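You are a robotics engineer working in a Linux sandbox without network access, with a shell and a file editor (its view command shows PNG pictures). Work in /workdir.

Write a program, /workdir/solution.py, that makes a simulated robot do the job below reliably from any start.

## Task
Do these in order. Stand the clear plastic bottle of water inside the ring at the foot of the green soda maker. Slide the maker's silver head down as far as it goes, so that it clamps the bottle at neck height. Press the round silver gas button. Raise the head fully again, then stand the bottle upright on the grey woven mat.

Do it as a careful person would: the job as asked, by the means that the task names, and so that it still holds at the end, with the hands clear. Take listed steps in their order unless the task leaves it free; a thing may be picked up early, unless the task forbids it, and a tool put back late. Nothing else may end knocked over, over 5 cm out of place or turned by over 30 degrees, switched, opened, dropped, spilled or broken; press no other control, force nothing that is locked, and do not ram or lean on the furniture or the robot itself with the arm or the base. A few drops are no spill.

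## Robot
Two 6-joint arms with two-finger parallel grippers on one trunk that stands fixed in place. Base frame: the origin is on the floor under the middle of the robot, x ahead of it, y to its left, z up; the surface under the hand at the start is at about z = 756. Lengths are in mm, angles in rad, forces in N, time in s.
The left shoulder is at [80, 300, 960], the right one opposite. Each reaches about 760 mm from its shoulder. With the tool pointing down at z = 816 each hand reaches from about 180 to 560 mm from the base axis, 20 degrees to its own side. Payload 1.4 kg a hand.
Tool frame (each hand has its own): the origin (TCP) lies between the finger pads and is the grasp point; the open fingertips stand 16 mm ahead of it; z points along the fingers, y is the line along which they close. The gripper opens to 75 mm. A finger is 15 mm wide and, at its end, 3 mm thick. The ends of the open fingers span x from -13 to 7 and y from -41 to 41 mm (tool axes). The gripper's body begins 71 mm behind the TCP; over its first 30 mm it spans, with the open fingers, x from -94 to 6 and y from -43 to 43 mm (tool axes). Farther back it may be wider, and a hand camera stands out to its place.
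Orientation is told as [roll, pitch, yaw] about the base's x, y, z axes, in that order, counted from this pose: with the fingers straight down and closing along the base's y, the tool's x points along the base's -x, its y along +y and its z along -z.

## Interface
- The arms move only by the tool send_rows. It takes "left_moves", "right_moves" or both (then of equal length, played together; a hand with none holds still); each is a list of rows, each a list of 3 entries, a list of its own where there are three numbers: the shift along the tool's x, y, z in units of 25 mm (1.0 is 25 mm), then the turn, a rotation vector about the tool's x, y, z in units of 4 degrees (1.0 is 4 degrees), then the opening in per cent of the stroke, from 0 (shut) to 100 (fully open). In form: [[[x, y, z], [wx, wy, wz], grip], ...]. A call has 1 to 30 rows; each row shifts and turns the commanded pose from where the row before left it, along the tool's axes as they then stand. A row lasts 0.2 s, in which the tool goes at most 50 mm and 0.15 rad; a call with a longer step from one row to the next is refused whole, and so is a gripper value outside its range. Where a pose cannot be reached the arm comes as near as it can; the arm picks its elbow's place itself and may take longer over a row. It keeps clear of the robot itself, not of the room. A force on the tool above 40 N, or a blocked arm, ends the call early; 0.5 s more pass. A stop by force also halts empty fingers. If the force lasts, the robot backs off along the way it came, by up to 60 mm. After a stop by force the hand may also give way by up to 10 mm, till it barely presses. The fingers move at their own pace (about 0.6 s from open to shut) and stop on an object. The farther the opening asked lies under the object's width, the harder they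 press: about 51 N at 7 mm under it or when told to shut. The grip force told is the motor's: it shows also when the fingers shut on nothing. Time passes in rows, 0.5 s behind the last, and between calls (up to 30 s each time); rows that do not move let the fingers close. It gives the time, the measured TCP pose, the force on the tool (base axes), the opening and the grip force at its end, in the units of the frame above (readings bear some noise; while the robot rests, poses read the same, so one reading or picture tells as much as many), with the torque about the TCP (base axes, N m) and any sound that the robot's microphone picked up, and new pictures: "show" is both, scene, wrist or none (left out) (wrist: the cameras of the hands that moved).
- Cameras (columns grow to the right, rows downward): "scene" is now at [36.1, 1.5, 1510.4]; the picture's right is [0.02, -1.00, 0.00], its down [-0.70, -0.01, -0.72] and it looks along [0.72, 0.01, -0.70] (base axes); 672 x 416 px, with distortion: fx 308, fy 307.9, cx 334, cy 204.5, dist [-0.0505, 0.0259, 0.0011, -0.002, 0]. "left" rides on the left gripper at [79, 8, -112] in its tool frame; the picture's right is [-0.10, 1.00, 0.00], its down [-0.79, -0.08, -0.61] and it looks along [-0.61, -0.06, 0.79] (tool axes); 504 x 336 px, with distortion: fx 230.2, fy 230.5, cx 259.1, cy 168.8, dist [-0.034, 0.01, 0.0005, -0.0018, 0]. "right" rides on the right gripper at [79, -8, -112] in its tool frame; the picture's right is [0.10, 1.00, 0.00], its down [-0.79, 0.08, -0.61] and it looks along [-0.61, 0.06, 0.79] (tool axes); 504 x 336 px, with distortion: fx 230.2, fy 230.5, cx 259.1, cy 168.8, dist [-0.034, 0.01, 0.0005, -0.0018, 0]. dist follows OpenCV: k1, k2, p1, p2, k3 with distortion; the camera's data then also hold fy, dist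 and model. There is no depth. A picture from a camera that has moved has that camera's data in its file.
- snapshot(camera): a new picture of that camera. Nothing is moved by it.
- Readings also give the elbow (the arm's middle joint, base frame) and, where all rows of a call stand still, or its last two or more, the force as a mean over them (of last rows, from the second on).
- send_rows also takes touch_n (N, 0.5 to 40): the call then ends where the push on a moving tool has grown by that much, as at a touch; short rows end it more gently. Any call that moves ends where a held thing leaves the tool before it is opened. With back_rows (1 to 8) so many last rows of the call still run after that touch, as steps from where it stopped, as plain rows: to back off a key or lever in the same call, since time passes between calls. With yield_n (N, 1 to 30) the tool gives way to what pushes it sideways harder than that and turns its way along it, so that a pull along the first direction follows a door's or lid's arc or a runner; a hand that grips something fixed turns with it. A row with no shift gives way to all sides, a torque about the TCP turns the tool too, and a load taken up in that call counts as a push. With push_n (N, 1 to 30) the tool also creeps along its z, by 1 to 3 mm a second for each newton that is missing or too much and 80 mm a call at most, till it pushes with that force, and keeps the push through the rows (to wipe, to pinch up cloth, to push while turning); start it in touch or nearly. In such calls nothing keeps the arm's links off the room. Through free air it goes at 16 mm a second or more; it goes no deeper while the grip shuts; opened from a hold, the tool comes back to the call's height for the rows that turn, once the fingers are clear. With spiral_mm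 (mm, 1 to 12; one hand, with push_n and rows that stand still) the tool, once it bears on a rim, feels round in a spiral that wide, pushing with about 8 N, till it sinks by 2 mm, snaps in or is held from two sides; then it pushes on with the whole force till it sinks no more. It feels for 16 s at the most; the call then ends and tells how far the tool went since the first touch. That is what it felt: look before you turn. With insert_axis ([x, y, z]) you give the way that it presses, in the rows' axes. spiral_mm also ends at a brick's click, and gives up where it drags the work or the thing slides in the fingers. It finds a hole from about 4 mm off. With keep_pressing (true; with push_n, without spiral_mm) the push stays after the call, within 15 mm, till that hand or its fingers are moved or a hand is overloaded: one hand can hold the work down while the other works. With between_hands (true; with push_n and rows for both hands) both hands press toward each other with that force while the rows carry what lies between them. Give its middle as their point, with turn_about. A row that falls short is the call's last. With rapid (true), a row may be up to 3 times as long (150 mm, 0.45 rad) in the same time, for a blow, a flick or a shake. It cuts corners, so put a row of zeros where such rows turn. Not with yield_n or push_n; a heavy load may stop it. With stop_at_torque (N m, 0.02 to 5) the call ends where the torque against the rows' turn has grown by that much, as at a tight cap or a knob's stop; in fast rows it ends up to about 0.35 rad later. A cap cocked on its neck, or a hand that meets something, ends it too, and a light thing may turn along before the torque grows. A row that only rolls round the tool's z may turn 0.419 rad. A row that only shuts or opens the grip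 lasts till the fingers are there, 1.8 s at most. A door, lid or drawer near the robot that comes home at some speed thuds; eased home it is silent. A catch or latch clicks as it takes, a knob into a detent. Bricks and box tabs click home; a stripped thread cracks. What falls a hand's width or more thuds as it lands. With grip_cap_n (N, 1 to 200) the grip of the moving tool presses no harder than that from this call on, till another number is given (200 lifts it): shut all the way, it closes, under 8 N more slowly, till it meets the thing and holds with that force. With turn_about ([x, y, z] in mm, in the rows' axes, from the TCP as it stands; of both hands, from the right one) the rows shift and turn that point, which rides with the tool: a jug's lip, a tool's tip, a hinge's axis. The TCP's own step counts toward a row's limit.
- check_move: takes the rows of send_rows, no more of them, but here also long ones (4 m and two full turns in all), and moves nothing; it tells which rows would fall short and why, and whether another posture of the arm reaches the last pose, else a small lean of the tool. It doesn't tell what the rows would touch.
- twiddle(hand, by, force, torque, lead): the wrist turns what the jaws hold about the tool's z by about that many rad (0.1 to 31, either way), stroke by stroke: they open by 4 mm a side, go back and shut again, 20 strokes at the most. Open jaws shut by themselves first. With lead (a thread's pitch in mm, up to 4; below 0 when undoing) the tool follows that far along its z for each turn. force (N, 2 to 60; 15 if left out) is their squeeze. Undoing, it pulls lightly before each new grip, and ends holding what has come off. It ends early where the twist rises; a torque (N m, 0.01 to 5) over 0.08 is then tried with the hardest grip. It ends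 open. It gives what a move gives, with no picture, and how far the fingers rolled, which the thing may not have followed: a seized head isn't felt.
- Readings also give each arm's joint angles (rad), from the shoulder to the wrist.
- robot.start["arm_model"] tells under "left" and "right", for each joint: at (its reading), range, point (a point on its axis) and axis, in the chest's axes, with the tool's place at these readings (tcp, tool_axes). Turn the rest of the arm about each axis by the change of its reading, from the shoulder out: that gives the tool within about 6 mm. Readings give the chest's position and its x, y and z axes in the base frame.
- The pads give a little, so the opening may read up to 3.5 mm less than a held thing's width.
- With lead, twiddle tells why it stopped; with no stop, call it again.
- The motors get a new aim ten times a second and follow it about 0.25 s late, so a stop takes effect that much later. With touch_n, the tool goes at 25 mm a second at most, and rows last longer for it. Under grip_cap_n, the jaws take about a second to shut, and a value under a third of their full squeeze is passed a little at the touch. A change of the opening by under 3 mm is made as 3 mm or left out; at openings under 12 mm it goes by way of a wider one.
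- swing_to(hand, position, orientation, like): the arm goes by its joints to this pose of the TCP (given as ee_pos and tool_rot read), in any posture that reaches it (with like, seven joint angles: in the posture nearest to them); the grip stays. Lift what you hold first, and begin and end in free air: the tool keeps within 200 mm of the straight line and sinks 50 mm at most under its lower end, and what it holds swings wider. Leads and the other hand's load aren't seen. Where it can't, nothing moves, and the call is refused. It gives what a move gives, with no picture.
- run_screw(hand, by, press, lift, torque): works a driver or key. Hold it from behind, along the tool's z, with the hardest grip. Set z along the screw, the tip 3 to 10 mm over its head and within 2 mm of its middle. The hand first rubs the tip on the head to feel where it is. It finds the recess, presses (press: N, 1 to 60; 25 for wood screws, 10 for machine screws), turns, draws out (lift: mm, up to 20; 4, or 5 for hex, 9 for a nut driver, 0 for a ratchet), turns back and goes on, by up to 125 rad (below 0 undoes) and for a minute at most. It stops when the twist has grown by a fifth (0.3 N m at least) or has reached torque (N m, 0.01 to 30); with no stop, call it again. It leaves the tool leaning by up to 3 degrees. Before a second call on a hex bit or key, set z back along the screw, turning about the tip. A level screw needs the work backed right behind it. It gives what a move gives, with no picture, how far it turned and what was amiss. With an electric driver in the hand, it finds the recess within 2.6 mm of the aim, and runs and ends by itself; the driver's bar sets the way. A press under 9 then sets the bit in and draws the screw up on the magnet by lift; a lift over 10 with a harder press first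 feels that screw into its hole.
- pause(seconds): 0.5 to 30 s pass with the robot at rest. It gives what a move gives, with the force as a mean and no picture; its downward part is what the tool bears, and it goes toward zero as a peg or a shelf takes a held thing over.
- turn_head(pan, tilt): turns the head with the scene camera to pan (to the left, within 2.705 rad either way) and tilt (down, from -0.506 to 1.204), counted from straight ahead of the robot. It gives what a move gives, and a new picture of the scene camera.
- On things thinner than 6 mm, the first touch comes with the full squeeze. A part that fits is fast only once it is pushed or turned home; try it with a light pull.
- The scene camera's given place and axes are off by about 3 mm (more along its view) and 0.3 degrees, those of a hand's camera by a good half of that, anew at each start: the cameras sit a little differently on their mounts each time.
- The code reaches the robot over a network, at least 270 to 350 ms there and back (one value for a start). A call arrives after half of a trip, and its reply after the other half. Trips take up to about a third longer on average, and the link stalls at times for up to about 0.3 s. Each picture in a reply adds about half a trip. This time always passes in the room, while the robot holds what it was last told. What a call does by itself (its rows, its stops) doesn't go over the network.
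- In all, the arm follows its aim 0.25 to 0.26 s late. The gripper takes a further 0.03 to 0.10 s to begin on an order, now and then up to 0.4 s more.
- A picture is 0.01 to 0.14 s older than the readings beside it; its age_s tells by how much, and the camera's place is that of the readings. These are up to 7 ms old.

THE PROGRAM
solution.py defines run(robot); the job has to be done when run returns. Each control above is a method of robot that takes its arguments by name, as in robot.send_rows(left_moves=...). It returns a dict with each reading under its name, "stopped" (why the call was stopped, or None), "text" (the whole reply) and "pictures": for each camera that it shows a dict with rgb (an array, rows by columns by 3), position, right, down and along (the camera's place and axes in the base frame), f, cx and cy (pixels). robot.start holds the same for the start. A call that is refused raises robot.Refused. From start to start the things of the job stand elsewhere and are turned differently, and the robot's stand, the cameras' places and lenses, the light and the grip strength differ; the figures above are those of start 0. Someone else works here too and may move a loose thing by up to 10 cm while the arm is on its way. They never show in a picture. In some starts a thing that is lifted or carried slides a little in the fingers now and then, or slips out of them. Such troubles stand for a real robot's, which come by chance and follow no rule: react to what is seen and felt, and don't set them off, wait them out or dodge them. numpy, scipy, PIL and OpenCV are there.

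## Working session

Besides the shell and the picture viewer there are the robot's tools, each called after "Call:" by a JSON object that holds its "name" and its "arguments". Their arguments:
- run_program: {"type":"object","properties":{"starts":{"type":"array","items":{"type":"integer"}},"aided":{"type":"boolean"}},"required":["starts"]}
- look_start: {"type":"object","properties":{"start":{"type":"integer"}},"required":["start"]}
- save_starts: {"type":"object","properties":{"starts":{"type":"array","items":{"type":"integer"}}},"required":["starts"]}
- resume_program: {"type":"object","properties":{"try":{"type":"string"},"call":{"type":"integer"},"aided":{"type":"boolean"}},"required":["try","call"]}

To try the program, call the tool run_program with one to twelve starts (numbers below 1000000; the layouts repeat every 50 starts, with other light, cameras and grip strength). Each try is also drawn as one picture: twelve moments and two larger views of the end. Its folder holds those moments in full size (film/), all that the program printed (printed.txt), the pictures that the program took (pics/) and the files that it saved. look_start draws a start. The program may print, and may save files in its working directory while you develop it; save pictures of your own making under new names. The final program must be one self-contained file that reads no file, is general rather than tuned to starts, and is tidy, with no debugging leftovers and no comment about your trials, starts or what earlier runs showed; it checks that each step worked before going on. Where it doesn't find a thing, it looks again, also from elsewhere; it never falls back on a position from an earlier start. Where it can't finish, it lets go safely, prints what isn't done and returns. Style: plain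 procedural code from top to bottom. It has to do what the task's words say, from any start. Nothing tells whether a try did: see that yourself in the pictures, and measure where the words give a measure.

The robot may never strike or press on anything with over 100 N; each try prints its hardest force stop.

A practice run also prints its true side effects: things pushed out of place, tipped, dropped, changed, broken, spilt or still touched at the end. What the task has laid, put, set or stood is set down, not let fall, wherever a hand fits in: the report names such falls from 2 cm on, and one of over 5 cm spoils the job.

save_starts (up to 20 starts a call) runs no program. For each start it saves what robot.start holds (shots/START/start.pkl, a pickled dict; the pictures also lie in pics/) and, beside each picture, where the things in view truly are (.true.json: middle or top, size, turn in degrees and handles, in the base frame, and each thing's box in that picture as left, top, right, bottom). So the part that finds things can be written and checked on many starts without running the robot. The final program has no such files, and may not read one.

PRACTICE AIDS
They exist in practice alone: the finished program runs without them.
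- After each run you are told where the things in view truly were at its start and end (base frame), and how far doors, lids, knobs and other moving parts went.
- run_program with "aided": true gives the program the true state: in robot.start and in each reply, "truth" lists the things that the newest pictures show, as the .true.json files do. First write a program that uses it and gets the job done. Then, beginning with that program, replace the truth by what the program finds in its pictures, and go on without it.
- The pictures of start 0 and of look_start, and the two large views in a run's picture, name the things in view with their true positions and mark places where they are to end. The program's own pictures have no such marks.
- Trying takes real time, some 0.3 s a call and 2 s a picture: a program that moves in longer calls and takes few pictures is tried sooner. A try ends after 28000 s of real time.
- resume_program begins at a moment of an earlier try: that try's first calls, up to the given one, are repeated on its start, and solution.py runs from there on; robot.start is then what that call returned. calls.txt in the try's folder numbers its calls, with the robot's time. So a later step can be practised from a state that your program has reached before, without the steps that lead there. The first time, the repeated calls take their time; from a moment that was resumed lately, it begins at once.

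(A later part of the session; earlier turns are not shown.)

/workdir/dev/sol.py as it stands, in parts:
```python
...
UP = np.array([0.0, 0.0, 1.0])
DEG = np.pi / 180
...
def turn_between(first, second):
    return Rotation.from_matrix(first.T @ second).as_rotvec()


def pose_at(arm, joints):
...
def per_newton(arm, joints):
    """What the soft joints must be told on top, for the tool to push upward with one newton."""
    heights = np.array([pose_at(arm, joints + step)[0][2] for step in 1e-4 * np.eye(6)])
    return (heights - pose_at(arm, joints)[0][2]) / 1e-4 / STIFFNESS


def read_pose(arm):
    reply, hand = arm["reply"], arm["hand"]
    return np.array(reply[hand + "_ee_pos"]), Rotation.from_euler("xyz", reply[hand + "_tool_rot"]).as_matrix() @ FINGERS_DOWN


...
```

Call:
{"name": "run_program", "arguments": {"starts": [0], "aided": true}}

```text
start 0: the program ran to its end; ended at 612 s after 358 calls; force stops 0; side effects: none; picture: runs/013_start0/film.png
truly, at the start (base frame, mm): soda bottle middle [468.0, -289.0, 869.0], turned 89.0 degrees; soda maker bottle seat top [512.0, -70.0, 777.0], turned -90.0 degrees; soda maker head middle [525.0, -70.0, 1084.0], slid to 0.8 (shut 0.0, open 58.0); soda maker gas button middle [630.0, -70.0, 1151.0], slid to -0.0 (shut 0.0, open 3.0); woven table mat middle [505.0, 260.0, 758.0], its own corners [[665.0, 502.0, 758.0], [334.0, 488.0, 760.0], [351.0, 27.0, 758.0], [682.0, 41.0, 759.0]], 100% lying open; soda maker middle [565.0, -70.0, 952.0], turned -90.0 degrees
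truly, at the end (base frame, mm): soda bottle middle [409.0, 24.0, 871.0], turned 99.0 degrees; soda maker bottle seat top [511.0, -64.0, 777.0], turned -92.0 degrees; soda maker head middle [524.0, -65.0, 1084.0], slid to 0.1 (shut 0.0, open 58.0); soda maker gas button middle [629.0, -69.0, 1151.0], slid to -0.0 (shut 0.0, open 3.0); woven table mat middle [505.0, 260.0, 758.0], its own corners [[665.0, 502.0, 758.0], [334.0, 488.0, 760.0], [351.0, 27.0, 758.0], [682.0, 41.0, 759.0]], 100% lying open
truly, parts that move: soda maker head slides from 0 (shut) to 58 (open) mm: 0.8 at the start, 0 to 58 on the way, 0.1 at the end; soda maker gas button slides from 0 (shut) to 3 (open) mm: -0 at the start, -0 to 3 on the way, -0 at the end
Trouble, trying to stand the bottle in the ring: stopped in row 7 (left hand): the arm was blocked; the commanded pose is now the measured one
Trouble, trying to stand the bottle in the ring: stopped in row 7 (left hand): the arm was blocked; the commanded pose is now the measured one
Trouble, trying to press the gas button: the hand's camera can't confirm where the hand is
Trouble, trying to stand the bottle on the mat: the hand's camera can't confirm where the hand is
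Trouble, trying to stand the bottle on the mat: stopped in row 7 (left hand): the arm was blocked; the commanded pose is now the measured one
Trouble, trying to stand the bottle on the mat: the bottle is not in sight
Trouble, trying to stand the bottle on the mat: the bottle is not in sight
Not done: stand the bottle on the mat
```

View /workdir/runs/013_start0/film.png

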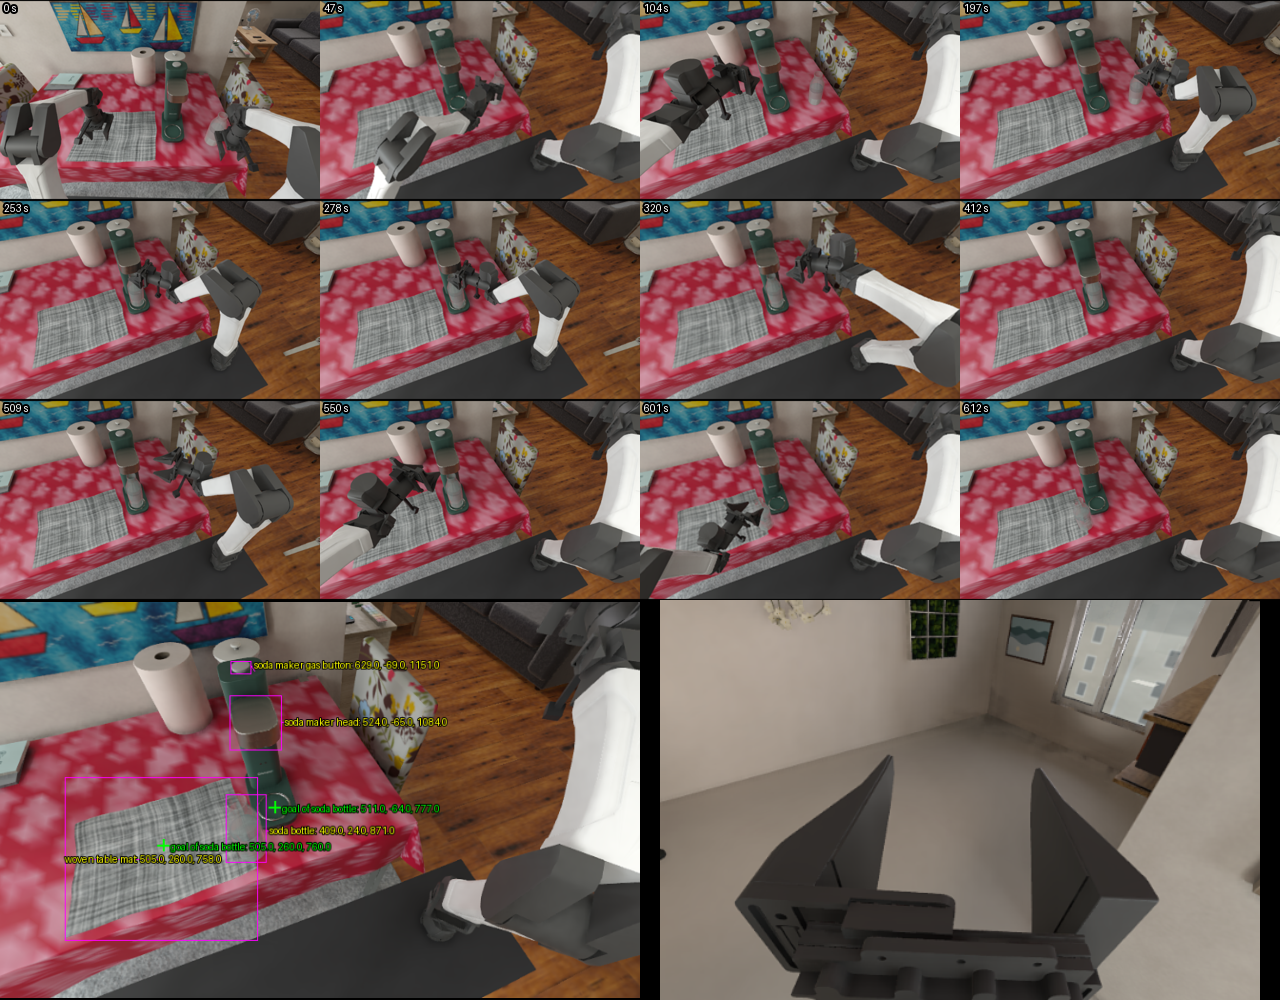

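```bash
cd /workdir/dev; cat > rl.py <<'E'
import pickle,sys,glob,json,cv2,numpy as np
import sol
from sol import DEG,UP
np.set_printoptions(precision=1,suppress=True,linewidth=220)
def folder(run,s=None): return sorted(glob.glob(f'/workdir/runs/{int(run):03d}_start{"*" if s is None else s}'),key=lambda f:int(f.split('start')[1]))
def load(f): return pickle.load(open(f+'/log.pkl','rb'))
def pictures(f,L,cam):
    """call number -> picture with rgb"""
    fs=sorted(glob.glob(f'{f}/pics/*_{cam}.png')); cs=[e for e in L if e[0]=='call' and cam in e[4]['pictures']]
    return {e[1]:(e[4]['pictures'][cam],p) for e,p in zip(cs,fs)}
def pic(P,k):
    k=max(i for i in P if i<=k); c,p=P[k]; return dict(c,rgb=cv2.imread(p)[...,::-1].copy())
def walk(L):
    T={}; r={}
    for e in L:
        if e[0]=='call':
            if 'left_ee_pos' in e[4] or 'right_ee_pos' in e[4]: r={**r,**e[4]}
            if e[4]['pictures']:
                for t in e[4].get('truth') or []: T[t['name']]=t
        yield e,r,T
def fmt(v):
    if isinstance(v,dict) and 'seat' in v: return f"{v['seat'][:2]}/{v['yaw']/DEG:.1f}/{v['drop']:.0f}"
    if isinstance(v,tuple): return '('+' '.join(fmt(x) for x in v)+')'
    if isinstance(v,np.ndarray): return str(v) if abs(np.linalg.norm(v)-1)>1e-3 else 'ax'+str(v[:2]/DEG)
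    if isinstance(v,(float,np.floating)): return f'{v:.2f}'
    return str(v)[:90]
def show(f,tags=None,lo=0,hi=9999):
    for e,r,T in walk(load(f)):
        if e[0]!='note' or not lo<=e[1]<=hi or (tags and e[2] not in tags) or (not tags and e[2]=='play'): continue
        _,k,tag,a,more=e; o=[k,f"{r['time_s']:.0f}s",tag]
        if a:
            a=dict(a,reply=r); p,R=sol.read_pose(a); wp,wR=sol.pose_at(a,a['want']); h=a['hand']
            o+=[h[0].upper(),(p+a['shift']).round()]
            if tag=='play': o+=['dp',p-wp,'dR',sol.turn_between(wR,R)/DEG,f"ld{a['load']:.1f}",'F',r[h+'_ft_force'],'w',r[h+'_width'],(r['stopped'] or '')[:40]]
            if tag=='sight': o+=['sh',a['shift'].round(),'tn',sol.turn_between(np.eye(3),a['turn'])/DEG]
        o+=[f'{n}={fmt(v)}' for n,v in more.items() if not(tag=='sight' and n in('maker','foot'))]
        b=T.get('soda bottle'); s=T.get('soda maker bottle seat')
        if tag in('ring','seated','taken','hold','bottle','mat') and b and s: o+=['|TRUE b-s',np.array(b['centre'])[:2]-s['top'][:2],'tilt',b['tilt'],'z',b['foot_top_z'][0]]
        if tag=='maker' and s: o+=['|TRUE',s['top'],s['yaw']+90,T.get('soda maker head',{}).get('now')]
        print(*o)
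if __name__=='__main__':
    a=sys.argv; show(folder(a[1],a[2])[0],a[3].split(',') if len(a)>3 and a[3]!='-' else None,*map(int,a[4:]))
E
python rl.py 13 0 | cut -c1-260
```

```text
0 0s step name=find the soda maker and the bottle
9 18s step name=stand the bottle in the ring
10 18s maker maker=[518.8 -70.9]/0.8/0 score=0.54 drop=0.05 |TRUE [512.0, -70.0, 777.0] 0.0 0.8
10 18s bottle foot=[ 476.8 -291.7  756.5] score=0.50 |TRUE b-s [ -44. -219.] tilt 0 z 757.0
10 18s plan L [ 330.  578. 1301.] cost=0.00 azimuth=-44.19 dip=0.00
14 28s sight L [ 433.   20. 1119.] sh [ 8.  1. -2.] tn [ 2.5 -1.7 -2.2] score=0.51
18 34s sight L [ 422.   19. 1120.] sh [ 5.  0. -2.] tn [ 2.8 -1.2 -0.9] score=0.50
19 34s bottle foot=[ 477.1 -291.8  756.5] score=0.50 |TRUE b-s [ -44. -219.] tilt 0 z 757.0
23 41s bottle foot=[ 478.4 -292.5  756.5] score=0.34 |TRUE b-s [ -44. -219.] tilt 0 z 757.0
26 47s sight L [ 428. -237.  959.] sh [  8.   5. -12.] tn [ 4.3 -1.9 -0.6] score=0.31
31 54s sight L [ 431. -244.  967.] sh [ 15.   1. -11.] tn [ 3.8 -2.9 -0.4] score=0.31
32 54s bottle foot=[ 477.4 -291.4  756.5] score=0.38 |TRUE b-s [ -44. -219.] tilt 0 z 757.0
37 63s sight L [ 459. -278.  971.] sh [ 14.  -1. -10.] tn [ 4.2 -2.3  0.1] score=0.27
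41 69s taken L [ 475. -290.  968.] |TRUE b-s [ -44. -219.] tilt 0 z 757.0
42 72s trouble text=stopped in row 7 (left hand): the arm was blocked; the commanded pose is now the measured 
50 88s step name=stand the bottle in the ring
51 88s maker maker=[518.8 -70.9]/0.8/0 score=0.54 drop=-0.09 |TRUE [512.0, -70.0, 777.0] 0.0 0.8
51 88s bottle foot=[ 476.2 -290.5  756.5] score=0.51 |TRUE b-s [ -45. -217.] tilt 0 z 757.0
51 88s plan L [ 343.  575. 1292.] cost=0.00 azimuth=-44.22 dip=0.00
55 97s sight L [ 421.   16. 1128.] sh [11. -4. -4.] tn [ 0.9 -2.1 -0.8] score=0.47
59 103s sight L [ 425.   20. 1121.] sh [ 9. -4. -4.] tn [ 1.7 -2.  -0.9] score=0.45
60 103s bottle foot=[ 476.3 -290.5  756.5] score=0.52 |TRUE b-s [ -45. -217.] tilt 0 z 757.0
64 110s bottle foot=[ 476.6 -290.6  756.5] score=0.35 |TRUE b-s [ -45. -217.] tilt 0 z 757.0
68 118s sight L [ 425. -232.  960.] sh [ 11.   4. -11.] tn [ 4.  -1.6 -0.2] score=0.32
71 122s sight L [ 430. -241.  968.] sh [ 15.   2. -10.] tn [ 3.8 -3.  -0.2] score=0.29
72 122s bottle foot=[ 476.8 -290.   756.5] score=0.38 |TRUE b-s [ -45. -217.] tilt 0 z 757.0
76 129s sight L [ 457. -276.  967.] sh [ 14.  -0. -11.] tn [ 3.8 -3.  -0.4] score=0.26
82 137s taken L [ 475. -288.  968.] |TRUE b-s [ -45. -217.] tilt 0 z 757.0
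83 140s trouble text=stopped in row 7 (left hand): the arm was blocked; the commanded pose is now the measured 
91 156s step name=stand the bottle in the ring
92 156s maker maker=[518.8 -71.1]/0.9/0 score=0.54 drop=0.08 |TRUE [512.0, -70.0, 777.0] 0.0 0.8
92 156s bottle foot=[ 474.8 -288.9  756.5] score=0.51 |TRUE b-s [ -47. -216.] tilt 0 z 757.0
92 156s plan R [ 328. -576. 1302.] cost=0.00 azimuth=45.88 dip=0.00
96 165s sight R [ 434. -164. 1118.] sh [ 6.  1. -3.] tn [-0.2  1.9 -0.3] score=0.46
97 165s bottle foot=[ 475.  -288.9  756.5] score=0.51 |TRUE b-s [ -47. -216.] tilt 0 z 757.0
101 172s bottle foot=[ 474.6 -288.9  756.5] score=0.52 |TRUE b-s [ -47. -216.] tilt 0 z 757.0
105 179s sight R [ 425. -340.  966.] sh [12. -3. -4.] tn [1.4 1.1 0.9] score=0.29
106 179s bottle foot=[ 474.8 -288.8  756.5] score=0.51 |TRUE b-s [ -47. -216.] tilt 0 z 757.0
109 185s sight R [ 454. -306.  964.] sh [11. -3. -7.] tn [1.  0.8 0.7] score=0.22
114 192s taken R [ 473. -291.  967.] |TRUE b-s [ -46. -217.] tilt 0 z 757.0
117 196s maker maker=[518.9 -70.9]/0.8/0 score=0.53 drop=-0.03 |TRUE [512.0, -70.0, 777.0] 0.0 0.8
120 203s hold R [ 418. -174.  984.] slid=[-0.5 -3.7  0. ] turned=[ 0.9 -0.7  0. ] score=0.31 |TRUE b-s [-102. -102.] tilt 0 z 770.0
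122 205s ring R [ 410. -182. 1002.] maker=[518.7 -70.9]/0.8/0 score=0.53 seen=[ 416.5 -173.   791.8] axis=ax[-3.2 -1.1] held=([ 419.  -171.9  791.8] ax[-1.9 -2.2]) bscore=0.47 |TRUE b-s [-107. -105.] tilt 3 z 787.0
125 209s ring R [ 443. -150. 1006.] maker=[518.8 -71. ]/0.9/0 score=0.48 seen=[ 452.7 -141.2  795.3] axis=ax[-3.5 -2.1] held=([ 452.4 -139.5  795.3] ax[-2.6 -2.5]) bscore=0.52 |TRUE b-s [-72. -74.] tilt 3 z 789.0
128 214s ring R [ 474. -116. 1004.] maker=[518.8 -71.2]/0.9/0 score=0.46 seen=[ 482.3 -108.7  793.9] axis=ax[-3.9 -1.7] held=([ 482.  -108.1  793.9] ax[-2.3 -2.4]) bscore=0.52 |TRUE b-s [-41. -41.] tilt 3 z 788.0
132 220s ring R [ 510.  -79. 1001.] maker=[518.9 -71. ]/0.7/0 score=0.49 seen=[514.9 -71.8 790.4] axis=ax[-3.8 -0.8] held=([518.6 -71.7 790.4] ax[-2.2 -2.3]) bscore=0.52 |TRUE b-s [-7. -4.] tilt 2 z 782.0
135 223s ring R [ 514.  -78. 1001.] maker=[518.9 -71. ]/0.7/0 score=0.49 seen=[520.7 -69.6 790.7] axis=ax[-4.4 -0.9] held=([518.9 -70.5 790.7] ax[-2.4 -2.4]) bscore=0.55 |TRUE b-s [-3. -2.] tilt 3 z 783.0
138 228s ring R [512. -78. 992.] maker=[518.8 -70.9]/0.7/0 score=0.49 seen=[535.5 -66.8 776.5] axis=ax[-5.8 -2.1] held=([528.1 -65.5 782.4] ax[-4.8 -3.5]) bscore=0.53 |TRUE b-s [ 2. -1.] tilt 5 z 776.0
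143 235s ring R [ 503.  -79. 1000.] maker=[518.7 -70.9]/0.6/0 score=0.50 seen=[503.9 -74.3 789. ] axis=ax[-2.7  0.2] held=([515.6 -71.6 789. ] ax[-1.9 -2.3]) bscore=0.51 |TRUE b-s [-14.  -5.] tilt 2 z 782.0
147 240s ring R [ 516.  -76. 1001.] maker=[518.9 -71. ]/0.7/0 score=0.49 seen=[522.  -68.4 790.4] axis=ax[-4.5 -0.8] held=([517.8 -71.2 790.4] ax[-2.2 -2.4]) bscore=0.55 |TRUE b-s [-1.  0.] tilt 2 z 784.0
152 246s ring R [ 511.  -79. 1001.] maker=[518.9 -71. ]/0.7/0 score=0.49 seen=[516.5 -72.3 790.4] axis=ax[-4.  -0.4] held=([517.9 -71.6 790.4] ax[-2.3 -2.4]) bscore=0.54 |TRUE b-s [-6. -4.] tilt 2 z 783.0
157 252s ring R [ 513.  -78. 1006.] maker=[518.9 -71. ]/0.8/0 score=0.49 seen=[521.  -70.7 794.9] axis=ax[-4.6 -0.7] held=([520.7 -71.  794.9] ax[-2.9 -2.6]) bscore=0.55 |TRUE b-s [-3. -3.] tilt 3 z 787.0
160 258s ring R [513. -77. 992.] maker=[518.9 -71.1]/0.8/0 score=0.49 seen=[534.5 -68.2 776.5] axis=ax[-5.3 -1.6] held=([525.8 -66.4 781.3] ax[-4.2 -3.3]) bscore=0.54 |TRUE b-s [ 2. -1.] tilt 5 z 776.0
162 261s ring R [ 505.  -77. 1002.] maker=[518.9 -70.9]/0.7/0 score=0.49 seen=[511.7 -71.3 790.8] axis=ax[-5.7 -0.5] held=([522.4 -70.4 790.8] ax[-3.1 -2.8]) bscore=0.48 |TRUE b-s [-9. -3.] tilt 3 z 777.0
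166 266s ring R [ 514.  -76. 1002.] maker=[518.9 -71. ]/0.7/0 score=0.50 seen=[517.2 -67.9 791.1] axis=ax[-4.5 -0.9] held=([518.2 -71.  791.1] ax[-2.3 -2.5]) bscore=0.51 |TRUE b-s [-2.  0.] tilt 2 z 778.0
168 268s ring R [ 516.  -78. 1002.] maker=[518.9 -71. ]/0.7/0 score=0.49 seen=[518.3 -70.9 791. ] axis=ax[-4.8 -0.5] held=([518.5 -70.3 791. ] ax[-2.3 -2.6]) bscore=0.53 |TRUE b-s [-1. -3.] tilt 2 z 778.0
171 274s ring R [516. -75. 998.] maker=[518.9 -71. ]/0.7/0 score=0.49 seen=[532.1 -69.6 776.5] axis=ax[-4.6 -0.5] held=([528.3 -61.6 787.6] ax[-4.9 -4.2]) bscore=0.52 |TRUE b-s [ 3. -1.] tilt 3 z 776.0
174 278s ring R [ 512.  -71. 1002.] maker=[518.8 -71.1]/0.8/0 score=0.49 seen=[499.8 -73.6 791.1] axis=ax[-1.1  1.9] held=([518.7 -71.8 791.1] ax[-2.5 -2.5]) bscore=0.48 |TRUE b-s [-7. -1.] tilt 1 z 778.0
179 284s ring R [ 529.  -65. 1005.] maker=[522.2 -65.8]/-0.5/0 score=0.41 seen=[526.3 -62.5 794.1] axis=ax[-5.4  1.3] held=([518.8 -67.2 794.1] ax[-3.  -2.7]) bscore=0.52 |TRUE b-s [9. 3.] tilt 1 z 782.0
184 291s ring R [ 525.  -64. 1001.] maker=[520.4 -63.7]/-1.9/0 score=0.49 seen=[520.7 -62.5 790.5] axis=ax[-4.1  1.3] held=([521.4 -62.4 790.5] ax[-2.7 -2.6]) bscore=0.50 |TRUE b-s [5. 3.] tilt 1 z 778.0
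187 296s ring R [523. -61. 997.] maker=[518.2 -64.4]/-1.6/0 score=0.48 seen=[529.6 -63.6 776.5] axis=ax[-8.2  1.2] held=([524.7 -52.5 786.1] ax[-4.3 -4.6]) bscore=0.45 |TRUE b-s [5. 2.] tilt 1 z 777.0
190 302s maker maker=[518.  -63.8]/-1.8/0 score=0.51 drop=-0.33 |TRUE [512.0, -64.0, 780.0] -2.0 0.6
190 302s seated R [ 449. -142.  969.] foot=[525.  -65.3 776.5] axis=ax[-0.3  0. ] score=0.48 maker=[518.  -63.8]/-1.8/0 |TRUE b-s [ 3. -1.] tilt 0 z 777.0
190 302s step name=slide the head down
191 302s maker maker=[518.2 -64.2]/-1.6/0 score=0.51 drop=-0.35 |TRUE [512.0, -64.0, 780.0] -2.0 0.6
191 302s plan R [ 449. -142.  969.] cost=0.00 azimuth=43.39 dip=12.00
198 314s sight R [ 418. -150. 1104.] sh [ 7. -1. -8.] tn [0.3 0.6 0.5] score=0.38
203 321s sight R [ 420. -145. 1109.] sh [ 4.  5. -4.] tn [-0.3  1.6 -0.8] score=0.39
208 328s sight R [ 426. -152. 1110.] sh [ 6.  6. -3.] tn [-0.1  1.6 -0.7] score=0.42
213 335s sight R [ 425. -153. 1113.] sh [ 7.  4. -4.] tn [-0.2  1.5 -0.6] score=0.42
221 349s push R [ 531.  -60. 1118.] force=7 gone=-2.28 clicked=False
222 352s push R [ 531.  -61. 1118.] force=10 gone=-2.48 clicked=False
223 356s push R [ 533.  -60. 1118.] force=13 gone=-2.28 clicked=False
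224 360s push R [ 526.  -61. 1074.] force=16 gone=41.82 clicked=False
225 365s push R [ 533.  -57. 1062.] force=16 gone=53.82 clicked=True
229 371s maker maker=[518.1 -64.3]/-1.7/56 score=0.52 drop=56.40 |TRUE [512.0, -64.0, 780.0] -2.0 58.0
229 371s step name=press the gas button
230 371s maker maker=[518.  -64.4]/-1.6/56 score=0.52 drop=56.17 |TRUE [512.0, -64.0, 780.0] -2.0 58.0
230 371s plan R [ 445. -144. 1140.] cost=0.00 azimuth=43.39 dip=12.00
238 384s sight R [ 556. -145. 1165.] sh [ 6.  0. -4.] tn [-0.3  2.4 -1.5] score=0.48
243 391s sight R [ 555. -140. 1167.] sh [ 4.  1. -5.] tn [-0.1  2.1 -2.3] score=0.50
248 397s sight R [ 554. -137. 1166.] sh [-0.  6. -4.] tn [-0.   3.  -4.3] score=0.46
253 404s sight R [ 558. -142. 1164.] sh [-1.  5. -4.] tn [-0.3  2.6 -5.1] score=0.47
253 404s trouble text=the hand's camera can't confirm where the hand is
257 412s step name=press the gas button
258 412s maker maker=[518.2 -64.3]/-1.6/56 score=0.52 drop=56.46 |TRUE [512.0, -64.0, 780.0] -2.0 58.0
258 412s plan R [ 328. -569. 1298.] cost=0.00 azimuth=43.39 dip=12.00
263 422s sight R [ 562. -146. 1180.] sh [ 3.  1. -3.] tn [-0.7  3.3 -3. ] score=0.49
268 432s push R [ 627.  -79. 1164.] force=7 gone=-1.00 clicked=True
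271 439s step name=raise the head
272 439s maker maker=[518.2 -64.3]/-1.6/56 score=0.52 drop=56.45 |TRUE [512.0, -64.0, 780.0] -2.0 58.0
272 439s plan R [ 487. -220. 1189.] cost=0.00 azimuth=43.39 dip=-3.00
278 452s sight R [ 480. -168. 1031.] sh [13.  0. -0.] tn [ 0.   1.4 -0.9] score=0.44
282 458s sight R [ 470. -168. 1028.] sh [13.  0. -1.] tn [-0.   1.5 -0.8] score=0.45
286 464s sight R [ 505. -138. 1027.] sh [15. -1. -1.] tn [-0.2  1.5 -0.2] score=0.45
290 473s push R [ 553.  -92. 1048.] force=7 gone=4.90 clicked=False
291 476s push R [ 553.  -91. 1048.] force=10 gone=4.80 clicked=False
292 480s push R [ 553.  -91. 1048.] force=13 gone=5.00 clicked=False
293 484s push R [ 553.  -91. 1048.] force=16 gone=4.90 clicked=False
294 488s push R [ 554.  -91. 1048.] force=19 gone=5.70 clicked=False
295 493s push R [ 553.  -91. 1049.] force=22 gone=5.80 clicked=False
296 499s push R [ 552.  -92. 1073.] force=25 gone=30.40 clicked=False
297 504s push R [ 552.  -92. 1095.] force=25 gone=52.10 clicked=True
300 508s maker maker=[517.5 -64.2]/-1.7/0 score=0.52 drop=-0.90 |TRUE [512.0, -64.0, 780.0] -2.0 0.0
300 508s step name=stand the bottle on the mat
301 508s maker maker=[517.5 -64.2]/-1.7/0 score=0.52 drop=-0.92 |TRUE [512.0, -64.0, 780.0] -2.0 0.0
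301 508s bottle foot=[524.1 -65.2 776.5] score=0.48 |TRUE b-s [ 2. -1.] tilt 0 z 777.0
301 508s plan R [ 466. -174. 1077.] cost=0.00 azimuth=43.26 dip=-4.00
305 518s bottle foot=[524.1 -65.2 776.5] score=0.48 |TRUE b-s [ 2. -1.] tilt 0 z 777.0
308 523s sight R [ 438. -145.  978.] sh [ 11.  -3. -10.] tn [-1.1  0.5  0.3] score=0.15
310 527s sight R [ 439. -144.  979.] sh [12. -2. -9.] tn [-1.2  0.7  0.3] score=0.15
312 530s sight R [ 440. -144.  980.] sh [12. -2. -8.] tn [-1.2  0.8  0.4] score=0.16
314 533s sight R [ 440. -143.  980.] sh [13. -1. -8.] tn [-1.3  0.7  0.4] score=0.16
314 533s trouble text=the hand's camera can't confirm where the hand is
318 542s step name=stand the bottle on the mat
319 542s maker maker=[517.4 -64.2]/-1.7/0 score=0.52 drop=-0.85 |TRUE [512.0, -64.0, 780.0] -2.0 0.0
319 542s bottle foot=[524.1 -65.2 776.5] score=0.49 |TRUE b-s [ 2. -1.] tilt 0 z 777.0
319 542s plan L [ 342.  575. 1292.] cost=0.00 azimuth=-46.72 dip=-4.00
322 549s bottle foot=[524.1 -65.2 776.5] score=0.49 |TRUE b-s [ 2. -1.] tilt 0 z 777.0
325 555s sight L [445.  24. 991.] sh [11.  8. -7.] tn [ 2.9 -3.  -2.7] score=0.38
326 555s bottle foot=[524.1 -65.2 776.5] score=0.49 |TRUE b-s [ 2. -1.] tilt 0 z 777.0
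329 561s sight L [507. -48. 986.] sh [12.  7. -8.] tn [ 3.  -3.5 -1.7] score=0.32
335 569s taken L [523. -62. 986.] |TRUE b-s [ 2. -1.] tilt 0 z 777.0
336 573s trouble text=stopped in row 7 (left hand): the arm was blocked; the commanded pose is now the measured 
356 609s step name=stand the bottle on the mat
357 609s maker maker=[517.3 -64.1]/-1.7/0 score=0.50 drop=-0.85 |TRUE [511.0, -64.0, 777.0] -2.0 0.1
357 609s bottle foot=None score=0.22 |TRUE b-s [-102.   88.] tilt 2 z 757.0
357 609s trouble text=the bottle is not in sight
357 609s step name=stand the bottle on the mat
358 609s maker maker=[517.4 -64.2]/-1.7/0 score=0.50 drop=-0.75 |TRUE [511.0, -64.0, 777.0] -2.0 0.1
358 609s bottle foot=None score=0.22 |TRUE b-s [-102.   88.] tilt 2 z 757.0
358 609s trouble text=the bottle is not in sight
```

```bash
cd /workdir/dev; ls ../runs/013_start0/pics/*.png | wc -l; ls -la --time-style=full-iso ../runs/013_start0 | cut -c30-; python - <<'E'
from rl import *
f=folder(13,0)[0]; L=load(f); prev={}
for e,r,T in walk(L):
    if e[0]=='note' and e[2]=='play':
        a=dict(e[3],reply=r); p,R=sol.read_pose(a); sp,sR=sol.pose_at(a,a['sent']); h=a['hand']
        lag=np.linalg.norm(sp-p)
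        if lag>55 or r['stopped']: print(e[1],h,'lag %.0f'%lag,sp-p,'rot %.1f'%(np.linalg.norm(sol.turn_between(R,sR))/DEG),'moved %.0f'%np.linalg.norm(p-prev.get(h,p)),'mm/N %.1f'%((sol.pose_at(a,a['want']+sol.per_newton(a,a['want']))[0]-sol.pose_at(a,a['want'])[0])[2]),(r['stopped'] or '')[:30])
        prev[h]=p
for e in L:
    if e[0]=='call' and e[1]==42: print(e[4]['text'][:1500])
E
grep -h "blocked" ../runs/009*/printed.txt | head -2 | cut -c100-
```

```text
88

4096 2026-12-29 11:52:37.594607995 +0000 .
4096 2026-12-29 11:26:17.086541332 +0000 ..
7650 1970-01-01 00:00:00.000000000 +0000 calls.txt
4096 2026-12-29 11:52:37.470607990 +0000 film
6614 1970-01-01 00:00:00.000000000 +0000 film.png
8356 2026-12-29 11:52:07.826606739 +0000 log.pkl
2288 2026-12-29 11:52:06.874660197 +0000 pics
 805 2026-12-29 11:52:07.810606739 +0000 printed.txt
6819 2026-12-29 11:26:17.094787409 +0000 solution.py
42 left lag 103 [  0.1   0.6 102.7] rot 13.9 moved 2 mm/N 13.9 stopped in row 7 (left hand): 
83 left lag 103 [ -0.5   0.6 102.6] rot 13.8 moved 2 mm/N 13.9 stopped in row 7 (left hand): 
126 right lag 58 [ 9.7  1.6 56.9] rot 11.2 moved 43 mm/N 8.4 
127 right lag 58 [ 9.4  2.2 56.9] rot 11.3 moved 5 mm/N 8.4 
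129 right lag 62 [ 8.8  3.1 61.7] rot 11.5 moved 47 mm/N 9.4 
130 right lag 62 [ 9.1  2.  61.6] rot 11.6 moved 5 mm/N 9.4 
131 right lag 63 [ 8.2  1.9 62.6] rot 11.8 moved 2 mm/N 9.4 
133 right lag 64 [ 8.8  1.1 63.6] rot 11.8 moved 3 mm/N 9.4 
134 right lag 65 [ 8.4  0.3 64. ] rot 11.8 moved 1 mm/N 9.4 
139 right lag 62 [ 2.2  1.3 62.4] rot 11.3 moved 9 mm/N 9.3 
140 right lag 64 [ 3.   0.9 63.9] rot 11.6 moved 3 mm/N 9.3 
141 right lag 66 [ 4.1  0.5 65.9] rot 12.1 moved 1 mm/N 9.3 
142 right lag 68 [ 4.7  0.5 67.9] rot 12.5 moved 0 mm/N 9.3 
144 right lag 61 [ 7.4  0.5 60.3] rot 11.5 moved 13 mm/N 9.5 
145 right lag 65 [ 8.6  0.6 64.2] rot 12.1 moved 9 mm/N 9.5 
146 right lag 65 [ 8.   0.4 64.8] rot 12.2 moved 2 mm/N 9.5 
148 right lag 64 [ 3.8 -1.4 63.8] rot 12.1 moved 1 mm/N 9.4 
149 right lag 69 [ 3.2 -1.9 68.5] rot 12.8 moved 5 mm/N 9.4 
150 right lag 69 [ 3.  -1.6 68.9] rot 12.8 moved 4 mm/N 9.4 
151 right lag 70 [ 3.2 -1.4 69.7] rot 13.0 moved 0 mm/N 9.4 
153 right lag 70 [ 4.5 -0.6 69.9] rot 13.0 moved 0 mm/N 9.4 
154 right lag 71 [ 5.9 -0.3 70.8] rot 13.1 moved 1 mm/N 9.4 
155 right lag 69 [ 6.8 -0.2 69.1] rot 12.8 moved 3 mm/N 9.4 
156 right lag 67 [ 6.5  0.2 66.2] rot 12.4 moved 2 mm/N 9.4 
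161 right lag 59 [ 2.7  1.1 59.4] rot 10.4 moved 13 mm/N 9.4 
163 right lag 61 [ 8.9  1.2 60. ] rot 11.0 moved 5 mm/N 9.5 
164 right lag 62 [ 9.2  0.4 61.4] rot 11.0 moved 4 mm/N 9.5 
165 right lag 62 [ 9.3  0.5 61.6] rot 11.1 moved 2 mm/N 9.5 
167 right lag 62 [ 8.8 -0.1 61.4] rot 11.1 moved 3 mm/N 9.4 
172 right lag 61 [ 4.2  2.1 61.1] rot 10.5 moved 7 mm/N 9.5 
173 right lag 62 [ 4.5  2.6 61.4] rot 10.6 moved 1 mm/N 9.5 
175 right lag 64 [13.1  0.3 62.2] rot 11.2 moved 11 mm/N 9.7 
176 right lag 61 [14.2 -3.4 59.5] rot 11.1 moved 7 mm/N 9.7 
177 right lag 60 [16.2 -6.3 57.4] rot 10.7 moved 1 mm/N 9.7 
178 right lag 59 [18.3 -9.  55.4] rot 10.5 moved 0 mm/N 9.7 
180 right lag 57 [14.2 -8.3 55. ] rot 10.5 moved 0 mm/N 9.7 
181 right lag 56 [12.7 -9.5 53.6] rot 10.2 moved 1 mm/N 9.7 
182 right lag 57 [ 12.9 -10.5  54.8] rot 9.9 moved 4 mm/N 9.7 
183 right lag 59 [ 13.4 -12.1  56.6] rot 10.1 moved 0 mm/N 9.7 
336 left lag 87 [-3.  -0.  86.8] rot 15.0 moved 17 mm/N 11.3 stopped in row 7 (left hand): 
337 left lag 77 [-1.9  0.3 77.4] rot 13.0 moved 10 mm/N 11.3 
338 left lag 74 [-2.6  1.7 74.1] rot 12.5 moved 9 mm/N 11.3 
339 left lag 71 [-0.8  2.7 70.6] rot 12.4 moved 44 mm/N 10.6 
340 left lag 70 [-1.1  3.2 69.6] rot 12.2 moved 5 mm/N 10.6 
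341 left lag 67 [ 0.3  1.3 67.2] rot 12.2 moved 44 mm/N 9.9 
342 left lag 63 [-0.6  1.  62.8] rot 11.7 moved 9 mm/N 9.9 
343 left lag 60 [-0.4  1.1 60.5] rot 11.4 moved 1 mm/N 9.9 
344 left lag 61 [ 0.3 -0.2 61. ] rot 11.4 moved 3 mm/N 9.9 
345 left lag 62 [-0.2  0.8 62.3] rot 11.5 moved 47 mm/N 9.3 
346 left lag 56 [-0.5 -0.  55.8] rot 10.4 moved 11 mm/N 9.3 
time_s: 72.1
left_ee_pos: [460.5, -290.1, 979.5]
left_tool_rot: [-1.599, -1.491, 0.828]
left_ft_force: [-1.5, 0.9, -0.1]
left_torque: [0.18, 0.06, -0.04]
left_width: 43.6
left_grasp_force: 50.8
left_joint angles: [1.03, 0.977, 0.0, 1.178, -0.586, 1.829, 0.079]
left_elbow: [183.2, 95.0, 1108.0]
right_ee_pos: [328.1, -575.2, 1303.4]
right_tool_rot: [-3.007, -1.55, 2.21]
right_ft_force: [0.9, 0.2, 2.0]
right_torque: [0.02, 0.01, 0.04]
right_width: 75.0
right_grasp_force: 0.2
right_joint angles: [-0.799, -0.349, 0.0, 1.599, 0.3, 1.569, -0.003]
right_elbow: [11.1, -250.0, 1208.0]
left joints allow a turn about the tool's z of: [2.094, -1.92]
chest position: [0.2, 0.1, 960.1]
chest axes: [[1.0, 0.0, 0.0], [0.0, 1.0, 0.0], [0.0, 0.0, 1.0]]
head pan, tilt: [-0.347, 0.951]
stops so far: 1
stopped in row 7 (left hand): the arm was blocked; the commanded pose is now the measured one
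3, 0.1] w=0.0 g=38.3 stopped in row 5 (right hand): the arm was blocked (hand on something outside); the commanded pose is now the measured one 
 0.4] w=0.0 g=38.7 stopped in row 9 (right hand): the arm was blocked (hand on something outside); the commanded pose is now the measured one 
```

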